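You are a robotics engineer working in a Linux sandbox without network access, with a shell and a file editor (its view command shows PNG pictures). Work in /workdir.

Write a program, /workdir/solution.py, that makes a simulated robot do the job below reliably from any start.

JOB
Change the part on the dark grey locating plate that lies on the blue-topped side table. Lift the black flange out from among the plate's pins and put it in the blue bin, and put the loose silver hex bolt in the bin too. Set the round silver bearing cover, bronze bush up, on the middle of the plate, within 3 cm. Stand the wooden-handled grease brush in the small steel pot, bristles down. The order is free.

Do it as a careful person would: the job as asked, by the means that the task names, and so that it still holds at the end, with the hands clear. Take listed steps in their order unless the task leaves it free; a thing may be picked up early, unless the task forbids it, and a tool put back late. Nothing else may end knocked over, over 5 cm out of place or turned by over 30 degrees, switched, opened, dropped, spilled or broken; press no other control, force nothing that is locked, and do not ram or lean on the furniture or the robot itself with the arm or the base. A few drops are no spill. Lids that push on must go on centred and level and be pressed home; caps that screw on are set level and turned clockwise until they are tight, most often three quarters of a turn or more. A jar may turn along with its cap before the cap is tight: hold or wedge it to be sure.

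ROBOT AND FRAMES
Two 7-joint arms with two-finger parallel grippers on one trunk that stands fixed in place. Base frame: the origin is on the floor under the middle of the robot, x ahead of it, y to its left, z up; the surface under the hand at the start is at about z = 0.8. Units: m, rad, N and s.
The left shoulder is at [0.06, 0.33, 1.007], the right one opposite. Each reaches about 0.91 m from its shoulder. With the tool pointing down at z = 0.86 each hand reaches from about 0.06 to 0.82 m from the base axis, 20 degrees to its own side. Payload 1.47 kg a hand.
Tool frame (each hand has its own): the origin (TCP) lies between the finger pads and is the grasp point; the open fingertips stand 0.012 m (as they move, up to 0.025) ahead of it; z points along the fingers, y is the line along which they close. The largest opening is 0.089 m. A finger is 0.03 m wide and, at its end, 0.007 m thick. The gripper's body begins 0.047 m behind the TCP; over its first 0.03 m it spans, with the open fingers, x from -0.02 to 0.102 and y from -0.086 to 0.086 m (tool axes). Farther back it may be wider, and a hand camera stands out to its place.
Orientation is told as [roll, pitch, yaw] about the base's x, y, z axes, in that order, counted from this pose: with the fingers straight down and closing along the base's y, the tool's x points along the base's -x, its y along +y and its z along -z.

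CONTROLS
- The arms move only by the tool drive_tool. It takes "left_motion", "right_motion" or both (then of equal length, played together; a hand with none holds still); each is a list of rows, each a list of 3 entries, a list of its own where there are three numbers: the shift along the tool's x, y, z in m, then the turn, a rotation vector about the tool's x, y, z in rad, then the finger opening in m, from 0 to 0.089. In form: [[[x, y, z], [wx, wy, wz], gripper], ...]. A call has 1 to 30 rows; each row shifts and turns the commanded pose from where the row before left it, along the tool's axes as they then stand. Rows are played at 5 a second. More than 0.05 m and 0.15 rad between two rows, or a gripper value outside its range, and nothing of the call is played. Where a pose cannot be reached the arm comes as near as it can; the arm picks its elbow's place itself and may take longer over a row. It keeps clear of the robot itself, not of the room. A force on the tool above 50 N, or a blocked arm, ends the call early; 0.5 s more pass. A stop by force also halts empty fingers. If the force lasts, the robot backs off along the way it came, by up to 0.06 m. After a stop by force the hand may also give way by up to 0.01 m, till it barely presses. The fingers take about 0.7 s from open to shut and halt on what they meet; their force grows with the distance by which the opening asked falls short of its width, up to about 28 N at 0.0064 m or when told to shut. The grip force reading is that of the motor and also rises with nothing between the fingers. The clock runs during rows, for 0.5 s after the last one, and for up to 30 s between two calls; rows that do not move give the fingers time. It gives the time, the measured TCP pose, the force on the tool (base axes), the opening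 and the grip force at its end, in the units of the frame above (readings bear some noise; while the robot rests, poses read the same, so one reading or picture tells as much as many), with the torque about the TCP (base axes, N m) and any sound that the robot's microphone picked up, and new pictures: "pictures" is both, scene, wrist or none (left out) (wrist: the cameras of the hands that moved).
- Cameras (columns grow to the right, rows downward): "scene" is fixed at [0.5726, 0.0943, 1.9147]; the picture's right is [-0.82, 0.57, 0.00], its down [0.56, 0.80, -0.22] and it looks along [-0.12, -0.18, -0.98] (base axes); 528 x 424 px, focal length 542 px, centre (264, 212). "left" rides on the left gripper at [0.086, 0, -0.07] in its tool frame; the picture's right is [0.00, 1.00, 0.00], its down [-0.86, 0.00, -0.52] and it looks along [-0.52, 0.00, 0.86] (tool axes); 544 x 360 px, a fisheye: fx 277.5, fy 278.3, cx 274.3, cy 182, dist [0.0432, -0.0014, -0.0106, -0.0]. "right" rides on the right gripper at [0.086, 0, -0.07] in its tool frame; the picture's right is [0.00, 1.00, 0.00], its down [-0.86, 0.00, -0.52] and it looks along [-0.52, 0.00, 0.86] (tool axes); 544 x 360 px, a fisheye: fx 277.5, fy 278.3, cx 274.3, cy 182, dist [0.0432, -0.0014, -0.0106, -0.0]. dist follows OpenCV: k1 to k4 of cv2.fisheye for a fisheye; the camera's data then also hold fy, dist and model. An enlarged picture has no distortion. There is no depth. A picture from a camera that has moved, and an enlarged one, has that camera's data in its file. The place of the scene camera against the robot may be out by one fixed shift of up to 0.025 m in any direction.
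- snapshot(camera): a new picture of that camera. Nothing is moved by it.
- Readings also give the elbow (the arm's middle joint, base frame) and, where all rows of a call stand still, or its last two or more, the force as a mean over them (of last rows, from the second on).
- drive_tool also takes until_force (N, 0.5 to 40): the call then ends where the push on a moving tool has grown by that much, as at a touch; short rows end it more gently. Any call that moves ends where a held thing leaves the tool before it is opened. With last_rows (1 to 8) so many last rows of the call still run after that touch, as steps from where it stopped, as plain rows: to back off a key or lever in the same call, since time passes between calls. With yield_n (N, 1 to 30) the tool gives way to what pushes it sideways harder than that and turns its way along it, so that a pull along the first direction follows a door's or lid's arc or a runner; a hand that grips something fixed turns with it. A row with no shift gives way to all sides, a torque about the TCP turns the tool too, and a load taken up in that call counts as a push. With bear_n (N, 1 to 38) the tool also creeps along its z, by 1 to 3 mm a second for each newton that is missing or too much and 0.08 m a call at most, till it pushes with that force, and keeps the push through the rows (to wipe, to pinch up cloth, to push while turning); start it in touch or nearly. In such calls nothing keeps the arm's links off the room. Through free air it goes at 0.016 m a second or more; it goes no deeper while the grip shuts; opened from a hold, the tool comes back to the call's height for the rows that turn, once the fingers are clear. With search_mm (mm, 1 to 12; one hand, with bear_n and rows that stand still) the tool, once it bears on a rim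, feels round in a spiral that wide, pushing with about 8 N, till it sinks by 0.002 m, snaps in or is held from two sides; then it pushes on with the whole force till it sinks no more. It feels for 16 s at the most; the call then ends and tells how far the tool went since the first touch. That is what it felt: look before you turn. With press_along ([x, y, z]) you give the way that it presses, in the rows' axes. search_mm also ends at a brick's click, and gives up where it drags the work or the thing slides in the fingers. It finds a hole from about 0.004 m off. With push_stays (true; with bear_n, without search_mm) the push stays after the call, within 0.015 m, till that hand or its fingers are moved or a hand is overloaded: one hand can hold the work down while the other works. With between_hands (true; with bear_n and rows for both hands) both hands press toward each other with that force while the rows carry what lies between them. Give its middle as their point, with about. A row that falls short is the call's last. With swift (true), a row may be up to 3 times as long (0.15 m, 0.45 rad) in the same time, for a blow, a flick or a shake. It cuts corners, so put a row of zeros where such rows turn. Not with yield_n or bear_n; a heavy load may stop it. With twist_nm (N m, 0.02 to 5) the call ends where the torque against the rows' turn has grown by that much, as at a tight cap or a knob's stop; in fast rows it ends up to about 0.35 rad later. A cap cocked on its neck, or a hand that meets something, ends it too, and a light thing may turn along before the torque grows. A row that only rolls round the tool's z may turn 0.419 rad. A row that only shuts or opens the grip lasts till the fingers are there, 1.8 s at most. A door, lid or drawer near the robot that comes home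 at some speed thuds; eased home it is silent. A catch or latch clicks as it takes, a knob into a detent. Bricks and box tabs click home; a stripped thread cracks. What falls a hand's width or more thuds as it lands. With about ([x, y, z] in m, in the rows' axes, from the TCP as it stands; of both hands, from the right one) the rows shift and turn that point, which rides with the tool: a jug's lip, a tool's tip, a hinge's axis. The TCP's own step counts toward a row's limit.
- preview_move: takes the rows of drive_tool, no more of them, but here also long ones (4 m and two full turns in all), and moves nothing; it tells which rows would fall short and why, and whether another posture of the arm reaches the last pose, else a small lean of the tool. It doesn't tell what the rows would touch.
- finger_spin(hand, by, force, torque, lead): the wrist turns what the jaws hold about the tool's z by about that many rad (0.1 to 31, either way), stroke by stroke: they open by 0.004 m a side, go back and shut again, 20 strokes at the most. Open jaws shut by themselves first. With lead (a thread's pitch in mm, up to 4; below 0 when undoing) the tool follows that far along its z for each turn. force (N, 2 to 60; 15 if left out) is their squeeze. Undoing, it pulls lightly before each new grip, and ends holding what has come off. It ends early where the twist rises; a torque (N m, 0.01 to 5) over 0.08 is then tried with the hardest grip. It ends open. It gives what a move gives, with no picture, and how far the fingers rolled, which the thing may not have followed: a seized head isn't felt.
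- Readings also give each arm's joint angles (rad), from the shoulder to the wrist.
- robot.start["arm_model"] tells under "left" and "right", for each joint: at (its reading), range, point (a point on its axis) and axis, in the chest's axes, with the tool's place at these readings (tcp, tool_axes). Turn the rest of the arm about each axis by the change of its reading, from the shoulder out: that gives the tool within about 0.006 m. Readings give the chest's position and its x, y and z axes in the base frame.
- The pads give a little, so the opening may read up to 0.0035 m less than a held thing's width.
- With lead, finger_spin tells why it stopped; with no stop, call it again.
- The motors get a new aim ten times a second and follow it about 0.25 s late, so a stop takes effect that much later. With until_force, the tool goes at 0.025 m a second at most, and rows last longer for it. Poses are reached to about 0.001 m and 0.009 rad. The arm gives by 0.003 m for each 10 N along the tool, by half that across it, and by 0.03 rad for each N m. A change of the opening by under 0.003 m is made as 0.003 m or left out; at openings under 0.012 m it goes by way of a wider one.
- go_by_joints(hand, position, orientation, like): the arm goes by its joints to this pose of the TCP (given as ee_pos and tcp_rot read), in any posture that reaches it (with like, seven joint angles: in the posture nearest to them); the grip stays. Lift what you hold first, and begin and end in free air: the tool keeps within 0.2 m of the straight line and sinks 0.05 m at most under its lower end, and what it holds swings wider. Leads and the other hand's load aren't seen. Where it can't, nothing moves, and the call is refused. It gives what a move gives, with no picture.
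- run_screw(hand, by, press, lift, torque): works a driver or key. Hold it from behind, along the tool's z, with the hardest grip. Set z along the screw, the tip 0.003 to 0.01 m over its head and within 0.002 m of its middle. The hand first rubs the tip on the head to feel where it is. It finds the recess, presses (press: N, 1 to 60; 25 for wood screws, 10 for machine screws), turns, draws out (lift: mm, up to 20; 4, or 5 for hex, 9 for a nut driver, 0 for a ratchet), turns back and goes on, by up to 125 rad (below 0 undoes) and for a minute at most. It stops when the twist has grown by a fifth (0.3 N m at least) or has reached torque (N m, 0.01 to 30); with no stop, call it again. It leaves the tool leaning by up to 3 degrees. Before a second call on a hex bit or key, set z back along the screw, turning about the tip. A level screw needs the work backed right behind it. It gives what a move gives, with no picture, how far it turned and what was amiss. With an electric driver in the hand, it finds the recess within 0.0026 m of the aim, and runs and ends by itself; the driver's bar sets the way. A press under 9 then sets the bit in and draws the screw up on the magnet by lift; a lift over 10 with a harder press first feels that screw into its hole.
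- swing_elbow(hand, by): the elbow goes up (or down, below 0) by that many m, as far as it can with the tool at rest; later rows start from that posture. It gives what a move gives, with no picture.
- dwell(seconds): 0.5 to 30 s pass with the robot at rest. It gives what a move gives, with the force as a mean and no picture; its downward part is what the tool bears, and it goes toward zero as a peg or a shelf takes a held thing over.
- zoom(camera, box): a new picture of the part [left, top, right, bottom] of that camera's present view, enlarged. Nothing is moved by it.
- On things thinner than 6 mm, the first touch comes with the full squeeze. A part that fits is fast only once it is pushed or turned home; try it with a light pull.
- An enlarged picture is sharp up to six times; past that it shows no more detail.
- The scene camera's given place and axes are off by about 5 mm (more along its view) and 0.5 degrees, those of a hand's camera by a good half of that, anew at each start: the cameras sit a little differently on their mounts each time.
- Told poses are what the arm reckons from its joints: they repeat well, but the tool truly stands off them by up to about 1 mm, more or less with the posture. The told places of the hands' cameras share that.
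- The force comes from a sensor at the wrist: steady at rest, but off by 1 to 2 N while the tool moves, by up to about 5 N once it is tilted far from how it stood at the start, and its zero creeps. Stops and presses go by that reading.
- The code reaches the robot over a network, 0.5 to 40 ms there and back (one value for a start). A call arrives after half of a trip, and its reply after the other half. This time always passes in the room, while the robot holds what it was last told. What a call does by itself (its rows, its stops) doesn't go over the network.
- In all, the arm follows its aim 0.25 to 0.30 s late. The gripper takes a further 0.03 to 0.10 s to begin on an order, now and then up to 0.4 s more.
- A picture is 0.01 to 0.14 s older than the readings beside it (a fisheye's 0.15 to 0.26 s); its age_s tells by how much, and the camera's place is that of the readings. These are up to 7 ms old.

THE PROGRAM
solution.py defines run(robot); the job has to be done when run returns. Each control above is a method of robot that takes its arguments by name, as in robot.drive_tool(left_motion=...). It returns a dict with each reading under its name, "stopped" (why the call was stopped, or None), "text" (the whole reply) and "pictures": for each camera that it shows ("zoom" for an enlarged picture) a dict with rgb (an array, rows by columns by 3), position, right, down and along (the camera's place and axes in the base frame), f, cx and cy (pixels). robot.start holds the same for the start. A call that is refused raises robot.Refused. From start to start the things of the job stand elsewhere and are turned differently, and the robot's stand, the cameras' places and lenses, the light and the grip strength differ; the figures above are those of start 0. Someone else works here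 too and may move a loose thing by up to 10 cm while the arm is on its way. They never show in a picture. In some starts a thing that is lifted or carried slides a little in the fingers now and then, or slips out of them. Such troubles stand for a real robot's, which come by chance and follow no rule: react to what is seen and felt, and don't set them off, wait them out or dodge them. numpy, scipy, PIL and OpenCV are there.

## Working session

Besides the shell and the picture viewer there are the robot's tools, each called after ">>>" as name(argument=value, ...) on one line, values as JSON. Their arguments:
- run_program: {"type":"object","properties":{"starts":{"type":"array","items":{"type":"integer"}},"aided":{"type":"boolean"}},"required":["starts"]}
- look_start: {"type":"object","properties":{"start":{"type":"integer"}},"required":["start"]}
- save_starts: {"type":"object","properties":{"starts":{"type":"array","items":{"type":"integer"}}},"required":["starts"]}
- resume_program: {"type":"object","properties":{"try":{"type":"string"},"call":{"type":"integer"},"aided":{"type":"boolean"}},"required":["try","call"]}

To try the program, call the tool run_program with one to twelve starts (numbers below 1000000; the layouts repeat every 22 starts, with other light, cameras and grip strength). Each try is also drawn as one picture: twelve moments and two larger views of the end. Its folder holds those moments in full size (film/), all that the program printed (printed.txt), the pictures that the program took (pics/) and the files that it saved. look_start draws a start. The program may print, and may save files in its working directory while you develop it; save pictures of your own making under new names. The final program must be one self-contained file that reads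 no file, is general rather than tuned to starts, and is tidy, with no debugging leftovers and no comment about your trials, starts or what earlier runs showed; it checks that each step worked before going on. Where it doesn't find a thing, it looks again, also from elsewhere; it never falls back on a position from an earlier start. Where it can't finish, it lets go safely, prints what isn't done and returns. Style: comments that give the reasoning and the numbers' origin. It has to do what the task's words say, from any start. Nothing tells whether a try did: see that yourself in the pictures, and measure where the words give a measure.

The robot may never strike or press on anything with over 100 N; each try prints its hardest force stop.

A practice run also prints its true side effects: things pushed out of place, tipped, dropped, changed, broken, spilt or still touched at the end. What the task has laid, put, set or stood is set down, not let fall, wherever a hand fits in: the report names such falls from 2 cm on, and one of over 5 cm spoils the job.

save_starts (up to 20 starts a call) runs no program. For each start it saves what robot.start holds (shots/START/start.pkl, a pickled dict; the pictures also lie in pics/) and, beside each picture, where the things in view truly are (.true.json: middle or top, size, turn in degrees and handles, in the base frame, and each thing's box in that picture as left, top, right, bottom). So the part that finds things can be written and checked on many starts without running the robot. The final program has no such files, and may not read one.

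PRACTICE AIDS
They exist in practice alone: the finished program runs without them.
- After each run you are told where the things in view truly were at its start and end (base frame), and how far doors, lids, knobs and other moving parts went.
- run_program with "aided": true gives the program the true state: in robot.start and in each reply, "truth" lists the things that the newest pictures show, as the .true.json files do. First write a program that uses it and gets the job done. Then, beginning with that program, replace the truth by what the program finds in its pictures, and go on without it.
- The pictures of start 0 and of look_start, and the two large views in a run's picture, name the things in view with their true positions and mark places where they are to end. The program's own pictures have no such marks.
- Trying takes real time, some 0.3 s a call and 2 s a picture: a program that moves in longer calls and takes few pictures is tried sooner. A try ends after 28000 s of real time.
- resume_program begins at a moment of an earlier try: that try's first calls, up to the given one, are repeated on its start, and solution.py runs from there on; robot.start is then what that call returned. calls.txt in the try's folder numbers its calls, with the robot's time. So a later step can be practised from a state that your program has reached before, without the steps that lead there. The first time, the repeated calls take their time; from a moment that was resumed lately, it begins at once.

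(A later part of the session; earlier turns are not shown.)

```bash
cd /workdir && cat src/e_world.py src/z_spy.py
```

```text
# ---------------------------------------------------------------------------
# Keeping track of where the things are.
# ---------------------------------------------------------------------------

THINGS = ('plate', 'bin', 'flange', 'cover', 'pot', 'brush', 'bolt')       # the large ones, which hide others, first
# Right matches fit by 0.55 to 0.85. Wrong ones stay under 0.4 unless they share edges with the right one.
FOUND, SURE, IN_VIEW = 0.45, 0.6, 0.3

Load = namedtuple('Load', 'name hand grip in_hand')


class World:
    """What is known of the things on the table and in the hand, and the cameras that tell it."""

    def __init__(self, robot, arms):
        self.robot, self.arms = robot, arms
        self.things, self.doubt, self.load, self.table, self.brush_in_pot = {}, {}, None, None, False
        pictures = robot.start['pictures']
        self.colours = {camera: table_colour(picture) for camera, picture in pictures.items()}
        self.errors = {'scene': STILL}
        for hand in HANDS:
            view = View(pictures[hand], self.colours[hand])
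            self.errors[hand] = camera_error(view, finger_outline(arms.frame(hand)), STILL, view.camera.axis)

    def others(self, name):
        return {other: frame for other, frame in self.things.items() if other != name}

    def view(self, camera, mask_load=True):
        if camera == 'scene':
            # Four enlarged quarters give about 1.3 mm a pixel, enough for the bolt.
            v, u = np.array(self.robot.start['pictures'][camera]['rgb'].shape[:2]) // 2
            tiles = [[self.robot.zoom(camera=camera, box=[int(left), int(top), int(left + u), int(top + v)])['pictures']['zoom']
                      for left in (0, u)] for top in (0, v)]
            picture = dict(tiles[0][0], rgb=np.vstack([np.hstack([tile['rgb'] for tile in row]) for row in tiles]))
            parts = [part for hand in HANDS for part in self.arms.parts(hand)]
        else:
            picture = self.robot.snapshot(camera=camera)['pictures'][camera]
            parts = [part for part in self.arms.parts(camera) if ((part - picture['position']) @ picture['along']).min() > 0.015]
        if self.load and mask_load:
            held = self.arms.frame(self.load.hand) @ self.load.in_hand
            parts += [held.apply(part) for part in solid_parts(self.load.name, 0.01)]
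        return View(picture, self.colours[camera], parts, self.errors[camera])

    def believable(self, name, match):
        """A good match, and on the table: the yellow line on the floor has the brush's colour and width."""
        if match.fit < FOUND or match.seen < IN_VIEW:
            return False
        place = middle(name, match.frame)
        return name not in PROFILE or depth_within(self.table, place) > -0.03 or ground_at(self.things, place) > TABLE_Z

    def note(self, name, match, view):
        """Take a match for the thing's place, unless it only repeats a better one."""
        sight = view.camera.p - middle(name, match.frame)
        # 1 mm from the arm and a quarter of a degree from the camera, stretched by a slanting view.
        doubt = (0.001 + 0.004 * np.linalg.norm(sight)) / max(unit(sight)[2], 0.1) / np.sqrt(match.seen)
        if (name not in self.things or doubt < 1.2 * self.doubt[name]
                or shifted_by(name, self.things[name], match.frame) > 1.5 * doubt + self.doubt[name]):
            self.things[name], self.doubt[name] = match.frame, doubt

    def follow(self, view, name, thorough):
        """Find a thing where it was or as far off as someone may have moved it.
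        Gives True if it was found, False if its place is empty and None if its place is hidden."""
        others = self.others(name)
        match = refine_resting(view, name, self.things[name], others)
        in_view = match.seen >= IN_VIEW
        if thorough or (in_view and match.fit < SURE):
            rival = search(view, name, middle(name, self.things[name]), 0.14, others)
            if self.believable(name, rival) and rival.fit > (match.fit + 0.04 if in_view else SURE):
                match = rival
        if self.believable(name, match):
            self.note(name, match, view)
            return True
        return False if in_view else None

    def look(self, hand, target=None):
        """Bring all that this hand's camera sees up to date. The target must not be gone."""
        view = self.view(hand, mask_load=False)
        if self.load:
            self.measure_load(view)
            held = self.arms.frame(hand) @ self.load.in_hand
            view.cover([held.apply(part) for part in solid_parts(self.load.name, 0.01)])
        found = {name: self.follow(view, name, name == target) for name in list(self.things)}
        if target and not found[target]:
            from_above = self.follow(self.view('scene'), target, True)
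            if not from_above and False in (found[target], from_above):
                raise Setback(f'the {target} is not where it was')

    def measure_load(self, view):
        """Between flat pads a thing can slide two ways and turn about the line along which they close."""
        name, hand, _, in_hand = self.load
        if name == 'bolt':                  # its marks hold only from above, and the bin leaves it room to spare
            return
        tool = self.arms.frame(hand)
        x, y, z = tool.R.T

        def fitted(frame, off):
            return refine(view, name, frame, [off * x, off * z, 0.001 * y], [12 * off * y], self.things)

        held = tool @ in_hand
        match = fitted(held, 0.002)
        for drop in (0, 0.012):
            slid = fitted(fitted(Frame(held.p - drop * UP, held.R), 0.008).frame, 0.002)
            if slid.fit > match.fit + 0.02:
                match = slid
        if match.fit > FOUND and match.seen > 0.5:
            self.load = self.load._replace(in_hand=tool.inverse() @ match.frame)

    def survey(self):
        """Find everything anew in the scene camera. Gives the view and the names of what it does not show."""
        view, earlier, self.things = self.view('scene'), self.things, {}
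        self.table = table_outline(view)
        for name in THINGS:
            if name == 'brush':
                self.brush_in_pot = 'pot' in self.things and self.shows_brush_in_pot(view)
                if self.brush_in_pot:
                    continue
            match = search(view, name, WORK_MIDDLE, WORK_REACH, self.things)
            if name in earlier:
                stayed = refine_resting(view, name, earlier[name], self.things)
                if self.believable(name, stayed) and stayed.fit > match.fit - 0.05:
                    match = stayed
            if self.believable(name, match):
                if name in earlier:
                    self.things[name] = earlier[name]
                self.note(name, match, view)
        return view

    def shows_brush_in_pot(self, view):
        """The handle covers at least a seventh of the pot's mouth, from whichever side it is seen."""
        mouth = self.things['pot'].apply(revolve([(0, 0.08), (0.0228, 0.08)], 0.002))
        return view.read(view.soften(0.001, mouth[0]), mouth, UP, WARM).mean() > 0.1

    def missing(self):
        return [name for name in THINGS if name not in self.things and not (name == 'brush' and self.brush_in_pot)]

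    def correct_scene_camera(self, overview, hand):
        """The scene camera's place may be out by 25 mm; what a hand's camera sees tells by how much."""
        view, close = self.view(hand), {}
        for name, frame in self.things.items():
            match = search(view, name, middle(name, frame), 0.05, close)
            if match.fit > FOUND and match.seen > 0.5:
                close[name] = match.frame
        if len(close) < 2:
            return False
        shift = np.median([middle(name, self.things[name]) - middle(name, close[name]) for name in close], axis=0)
        self.errors['scene'] = camera_error(overview, edges_of(close, overview.camera.p), Frame(shift, np.eye(3)), UP)
        return True


# ---- DEV ONLY: logging; truth is only compared, never used
NAMES={'dark drive flange':'flange','parts bin':'bin','hex bolt':'bolt','bearing cover':'cover','dark locating plate':'plate','grease brush':'brush','brush pot':'pot'}
import time as _time, pickle as _pickle
_LOG=open('log.txt','w',buffering=1)
class Spy:
    def __init__(s,r): s.r=r; s.start=r.start; s.Refused=r.Refused; s.truth={}; s.n=0; s.t=0; s.note(r.start)
    def note(s,rep):
        s.t=rep.get('time_s',s.t)
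        for t in rep.get('truth',[]):
            if t['name'] in NAMES and 'centre' in t: s.truth[NAMES[t['name']]]=t
    def __getattr__(s,k):
        def f(**a):
            s.n+=1; rep=getattr(s.r,k)(**a); s.note(rep)
            if rep.get('stopped'): L('stop',rep['stopped'][:90],[(rep[h+'_ee_pos'],rep[h+'_force'],rep[h+'_width']) for h in HANDS if h+'_motion' in a])
            if k=='preview_move' and 'would fall short' in rep['text']: L('preview',rep['text'][:150])
            if 'heard' in rep: L('heard',rep['heard'])
            return rep
        return f
def L(*a): print('%3d %5.1f'%(SPY.n,SPY.t),*a,file=_LOG)
def _errs(w):
    o=[]; T=dict(w.things)
    if w.load: T[w.load.name]=w.arms.frame(w.load.hand)@w.load.in_hand
    for n,f in T.items():
        c=f.apply([0,0,.015]) if n=='cover' else middle(n,f)
        if n in SPY.truth:
            t=SPY.truth[n]; e=apart(c,t['centre'])*1000
            dy=np.degrees(wrap(yaw_of(n,f)-np.radians(t['yaw']+90))) if n=='bin' else 0
            o.append('%s%s %.0f%s%s'%('*' if w.load and n==w.load.name else '',n[:3],e,'/%.0fdeg'%dy if abs(dy)>1.5 else '','!!' if e>8 else ''))
        else:
            old=_SEEN.get(n)
            if not(w.load and n==w.load.name) and (old is None or apart(old,c)>.004): o.append('%s@%s'%(n[:3],c.round(3))); _SEEN[n]=c
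    return ' '.join(o)
_SEEN={}
def _wrap(cls,name,after):
    old=getattr(cls,name)
    def new(self,*a,**k):
        try: r=old(self,*a,**k)
        except Setback as e:
            if name in('transfer','recover'): L('SETBACK in',name,e)
            if name=='plan': _pickle.dump(({n:tuple(f) for n,f in self.world.things.items()},self.world.table,a),open('noplan_%d.pkl'%SPY.n,'wb'))
            raise
        after(self,r,*a); return r
    setattr(cls,name,new)
def _opt(o): return None if not o else '%s room %.0f h%.0f t%.0f %s'%(o.hand,o.room*1000,*np.degrees(o.pose[1:3]),o.pose.p.round(3))
_wrap(World,'look',lambda w,r,*a:L('look',*a,_errs(w),*([middle(w.load.name,w.load.in_hand).round(3),w.arms.width(w.load.hand)] if w.load else [])))
_wrap(World,'follow',lambda w,r,v,n,th:(r is False or (th and not r)) and L('  follow',n,r,v.picture['rgb'].shape))
_wrap(World,'survey',lambda w,r:L('survey',_errs(w),'missing',w.missing(),[(n,t['centre'],t['tilt']) for n,t in SPY.truth.items() if n in w.missing() or (n not in LYING and t['tilt']>3)]))
_wrap(Job,'plan',lambda j,p,n:L('PLAN',n,'staged' if p.staged else '',_opt(p.pick),'->',_opt(p.put)))
_wrap(Job,'choose_set_down',lambda j,o,st,c:(not c or not o or apart(c.pose.p,o.pose.p)>.004 or o.room!=c.room) and L('  put',st,_opt(o)))
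_wrap(Job,'transfer',lambda j,r,n:L('DONE',n))
_wrap(Job,'recover',lambda j,r:None)
_run=run
def run(robot):
    global SPY
    SPY=Spy(robot); t0=_time.process_time(); _run(SPY); L('END cpu',round(_time.process_time()-t0))
```

```bash
cd /workdir && cat src/f_job.py
```

```text
# ---------------------------------------------------------------------------
# The job.
# ---------------------------------------------------------------------------

# The flange goes first: it frees the plate and needs the bin's whole width. The brush goes last: standing, it is in the way.
GOALS = {'flange': 'bin', 'bolt': 'bin', 'cover': 'plate', 'brush': 'pot'}
ROOMY = 0.006                       # twice the error of a place seen from close by
TRIES = 8                           # for each thing
NUDGE = 6                           # N; a stop on the way in, well over the sensor's 2 N error in motion

Plan = namedtuple('Plan', 'score grip pick put staged')


class Job:
    def __init__(self, robot):
        self.robot, self.arms = robot, Arms(robot)
        self.world = World(robot, self.arms)
        self.tries = dict.fromkeys(GOALS, 0)
        self.set_down, self.staged = set(), set()
        self.random = np.random.default_rng(0)

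    # -- getting about

    def hover(self, pose, load=None):
        """The pose straight above at which hand and load clear everything on the table."""
        load = load or self.world.load
        points = hand_parts(0.02, 0.02) + ([load.in_hand.apply(np.vstack(solid_parts(load.name, 0.01)))] if load else [])
        return pose.raised(max(0, CRUISE_Z - pose.frame.apply(np.vstack(points))[:, 2].min()))

    def route(self, hand, start, end, load=None):
        """Straight up, then over to above the end."""
        up = self.hover(start, load)
        return [up] + [self.hover(pose, load) for pose in self.arms.arc(hand, up, self.hover(end, load))]

    def rise(self, hand):
        here = self.arms.pose(hand)
        if self.hover(here).p[2] > here.p[2] + 0.005:
            self.arms.go(hand, [self.hover(here)], stride=0.025)

    def travel(self, hand, end):
        self.rise(hand)
        self.arms.go(hand, self.route(hand, self.arms.pose(hand), end), stride=0.03 if self.world.load else 0.04)

    def park(self):
        for hand in HANDS:
            self.rise(hand)
            self.arms.park(hand)

    def look_from_above(self, place):
        """Bring the nearer hand's camera over a place, looking down from 0.4 over the table. Gives that hand."""
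        hand = min(HANDS, key=lambda hand: apart(place, self.arms.shoulders[hand]))
        self.arms.park(HANDS[1 - HANDS.index(hand)])
        shoulder = self.arms.shoulders[hand]
        heading = bearing(place - shoulder)
        # Tilted by 0.35 the camera stands 0.057 beyond the TCP and looks past the open fingers.
        reach = np.clip(apart(place, shoulder) - 0.057, 0.36, 0.65)
        self.arms.opening[hand] = OPEN
        self.travel(hand, Pose(shoulder + reach * level(heading), heading, 0.35).at_height(PARK_Z))
        return hand

    # -- finding

    def calibrate(self):
        self.park()
        overview = self.world.survey()
        for place in ([0.52, -0.02, TABLE_Z], [0.6, 0.1, TABLE_Z]):
            if self.world.correct_scene_camera(overview, self.look_from_above(np.array(place))):
                break
        self.world.things = {}

    def survey(self):
        """Find everything; what the scene camera misses is looked for from over the bin and four other places."""
        self.park()
        world = self.world
        world.survey()
        places = [world.things['bin'].p] if 'bin' in world.things else []
        for place in places + [np.array([x, y, TABLE_Z]) for y in (0.2, -0.1) for x in (0.4, 0.7)]:
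            wanted = [name for name in world.missing() if self.tries.get(name, 0) < TRIES]
            if not wanted:
                return
            view = world.view(self.look_from_above(place))
            for name in wanted:
                match = search(view, name, view.camera.p, 0.3, world.things)
                if world.believable(name, match):
                    world.note(name, match, view)

    def at_goal(self, name):
        things = self.world.things
        if name == 'brush':
            return self.world.brush_in_pot
        if name not in things or GOALS[name] not in things:
            return False
        offset = things[GOALS[name]].inverse().apply(middle(name, things[name]))[:2]
        # Half of the task's 3 cm leaves the rest for the error of the measurement.
        return np.hypot(*offset) < 0.015 if name == 'cover' else (np.abs(offset) < BIN_FOOT).all()

    # -- planning

    def whims(self, name, shape):
        """A little chance in the liking after two tries, so that a way that fails is not tried for ever."""
        return self.random.normal(0, 0.0005 * max(0, self.tries[name] - 2), shape)

    def spots(self, name, staged):
        others = self.world.others(name)
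        spots, liking = free_spots(name, others, self.world.table) if staged else goal_spots(name, others)
        return spots, liking[:, None] + self.whims(name, len(HEADINGS))

    def plans(self, name, heights, staged):
        """For each way of gripping and each hand, the best grip with the best set-down."""
        thing, spots, plans = self.world.things[name], self.spots(name, staged), []
        for grip in grips(name, thing, self.world.things):
            picks = rank(self.arms.shoulders, heights, np.vstack(hand_parts(grip.enter, 0.004)), grip.tilt,
                         grip.places, grip.headings, grip.liking + self.whims(name, len(grip.places)))
            if not picks:
                continue
            shoulders = {pick.hand: self.arms.shoulders[pick.hand] for pick in picks}
            puts = set_downs(shoulders, heights, name, as_gripped(name, picks[0].pose.frame, thing), grip, *spots)
            for hand in {put.hand for put in puts}:
                pick, put = [next(option for option in options if option.hand == hand) for options in (picks, puts)]
                # The hand that is out already is worth a millimetre or two.
                plans.append(Plan(pick.score + put.score - 0.002 * self.arms.is_parked(hand), grip, pick, put, staged))
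        return sorted(plans, key=lambda plan: -plan.score)

    def plan(self, name):
        """The best plan that the arm can follow. Where no one grip suits both ends with room
        to spare, the thing is staged: put down on a free spot, to be gripped anew."""
        heights = HeightMap(self.world.others(name))

        def merit(plan):
            detour = plan.staged * (ROOMY if name in self.staged else 0.001)
            return round(min(plan.pick.room, ROOMY) + min(plan.put.room, ROOMY) - detour, 4), plan.score

        for plan in sorted(self.plans(name, heights, False) + self.plans(name, heights, True), key=merit, reverse=True):
            hand, pick, put = plan.pick.hand, plan.pick.pose, plan.put.pose
            self.arms.park(HANDS[1 - HANDS.index(hand)])
            load = Load(name, hand, plan.grip, as_gripped(name, pick.frame, self.world.things[name]))
            if self.arms.can_follow(hand, self.route(hand, self.arms.pose(hand), pick) + [pick] + self.route(hand, pick, put, load) + [put]):
                return plan
        raise Setback('no grip is in reach and has room')

    # -- taking up and setting down

    def approach(self, name, plan):
        """Come down round the thing, with a look before each stage and before closing.
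        Gives False if the thing or its neighbours are no longer where the plan needs them."""
        hand, planned, before = plan.pick.hand, plan.pick.pose, self.world.things[name]
        # 0.055 over the grip the fingertips are still clear of the tallest thing that they take.
        for height, allowed in ((0.055, 0.01), (0.0, 0.006), (None, 0.006)):
            last = self.world.things[name]
            self.world.look(hand, name)
            now = self.world.things[name]
            spin = wrap(yaw_of(name, now) - yaw_of(name, before))
            aim = Pose(middle(name, now) + turn('z', spin) @ (planned.p - middle(name, before)), planned.heading + spin, planned.tilt)
            if shifted_by(name, last, now) > allowed:
                return False
            if height is None:
                return True
            room = HeightMap(self.world.others(name)).room(
                np.vstack(hand_parts(plan.grip.enter, 0.004)), aim.tilt, aim.p[None], np.array([aim.heading]))[0]
            if room < min(plan.pick.room, ROOMY) - 0.0025:
                return False
            self.arms.go(hand, [aim.at_height(self.arms.pose(hand).p[2]), aim.raised(height)], until_force=NUDGE)

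    def take(self, name):
        """Grip a thing and lift it. Gives whether it is to be staged."""
        for _ in range(5):
            plan = self.plan(name)
            hand, grip = plan.pick.hand, plan.grip
            self.arms.opening[hand] = grip.enter
            self.travel(hand, plan.pick.pose)
            if self.approach(name, plan):
                break
            self.rise(hand)
        else:
            raise Setback('it does not stay where it was seen')
        self.set_down.discard(name)
        self.arms.set_fingers(hand, 0.0)
        # The pads give by up to 3.5 mm, and the bolt's shank is 6 mm thinner than its head.
        if not -0.008 < self.arms.width(hand) - grip.width < 0.005:
            width = self.arms.width(hand)
            self.arms.set_fingers(hand, grip.enter)
            raise Setback(f'the fingers closed to {width:.3f} m instead of {grip.width:.3f} m')
        self.world.load = Load(name, hand, grip, as_gripped(name, self.arms.frame(hand), self.world.things.pop(name)))
        self.rise(hand)
        return plan.staged

    def holding(self):
        """Empty fingers shut; the thinnest thing, the bolt's shank, keeps them 10 mm apart."""
        return self.world.load is not None and self.arms.width(self.world.load.hand) > 0.005

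    def choose_set_down(self, staged, chosen):
        """A set-down for the load as it now sits, the one chosen before if that still has room; None if there is none."""
        name, hand, grip, in_hand = self.world.load
        options = set_downs({hand: self.arms.shoulders[hand]}, HeightMap(self.world.things), name, in_hand, grip, *self.spots(name, staged))
        if chosen and options:
            alike = [option for option in options if option.pose.heading == chosen.pose.heading
                     and option.room >= min(options[0].room, ROOMY + 0.002) - 0.0025]
            nearest = min(alike, key=lambda option: apart(option.pose.p, chosen.pose.p), default=None)
            if nearest and apart(nearest.pose.p, chosen.pose.p) < 0.012 and abs(nearest.pose.tilt - chosen.pose.tilt) < 0.1:
                return nearest
        here = self.arms.pose(hand)
        best_by_heading = {}
        for option in options:
            best_by_heading.setdefault(option.pose.heading, option)
        return next((option for option in list(best_by_heading.values())[:12]
                     if self.arms.can_follow(hand, self.route(hand, here, option.pose) + [option.pose])), None)

    def lower(self, staged):
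        """Carry the load over its place and down till it stands. Gives whether that place is a staging spot."""
        name, hand = self.world.load[:2]
        option, touched, blocked = None, False, 0
        for _ in range(14):
            if not self.holding():
                raise Setback('it slipped out of the fingers')
            self.world.look(hand, GOALS[name] if option and not staged else None)
            option = self.choose_set_down(staged, option)
            if not option:
                if staged:
                    break
                staged = True
                continue
            here, aim = self.arms.pose(hand), option.pose
            gap = here.p[2] - aim.p[2]
            if touched and gap < 0.008 and apart(here.p, aim.p) < 0.02:
                return staged
            # A slide in the fingers can feel like a touch once; a second early touch is something in the way.
            blocked += touched
            if blocked > 1:
                break
            touched = False
            if apart(here.p, aim.p) > 0.012 or abs(wrap(aim.heading - here.heading)) + abs(aim.tilt - here.tilt) > 0.12:
                self.travel(hand, aim)
                continue
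            # The last 2 cm go at 15 mm a second, since a stop takes effect a quarter of a second late.
            last = gap < 0.03
            way = [aim.at_height(here.p[2]), aim.raised(-0.01 if last else 0.02)]
            stopped = self.arms.follow(hand, way, stride=0.003 if last else 0.02, until_force=10 if name == 'flange' else 4)
            touched = bool(self.arms.readings['stopped'])
            if not touched and (last or stopped):
                break
        raise Setback('it could not be set down' if self.holding() else 'it slipped out of the fingers')

    def let_go(self):
        name, hand, grip, _ = self.world.load
        self.arms.set_fingers(hand, grip.leave)
        self.world.load = None
        # 0.1 up also clears the standing brush, which is taller than the bin.
        self.arms.go(hand, [self.arms.pose(hand).raised(0.1)], stride=0.02)

    def transfer(self, name):
        staged = self.lower(self.take(name))
        self.staged.discard(name)
        (self.staged if staged else self.set_down).add(name)
        self.let_go()

    def recover(self):
        """After a setback, get the hand empty: on a free spot if it can, else straight down."""
        try:
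            if self.holding():
                self.lower(True)
        except (Setback, self.robot.Refused):
            if self.holding():
                hand = self.world.load.hand
                self.arms.follow(hand, [self.arms.pose(hand).at_height(TABLE_Z)], stride=0.004, until_force=NUDGE)
        if self.holding():
            self.let_go()
        self.world.load = None

    # -- the whole

    def undone(self):
        """A thing that has fallen into its place is taken up again and set down."""
        return [name for name in GOALS if not (name in self.set_down and self.at_goal(name))]

    def work(self):
        self.calibrate()
        while True:
            self.survey()
            things = self.world.things
            for name in self.undone():
                if name not in things or GOALS[name] not in things:
                    self.tries[name] += TRIES // 2
            ready = [name for name in self.undone() if self.tries[name] < TRIES and name in things and GOALS[name] in things]
            if 'cover' in ready and 'flange' in things and apart(things['flange'].p, things['plate'].p) < 0.11:
                ready.remove('cover')
            if not ready:
                return
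            name = ready[0]
            self.tries[name] += 1
            try:
                self.transfer(name)
            except (Setback, self.robot.Refused) as setback:
                print(f'Setback with the {name}: {str(setback).split(";")[0]}')
                self.recover()


def run(robot):
    job = Job(robot)
    try:
        job.work()
        job.park()
    except (Setback, robot.Refused) as setback:
        print(f'Stopped: {setback}')
    for name in job.undone():
        print(f'Not done: the {name} was not seen set down in its place ({GOALS[name]}).')
```

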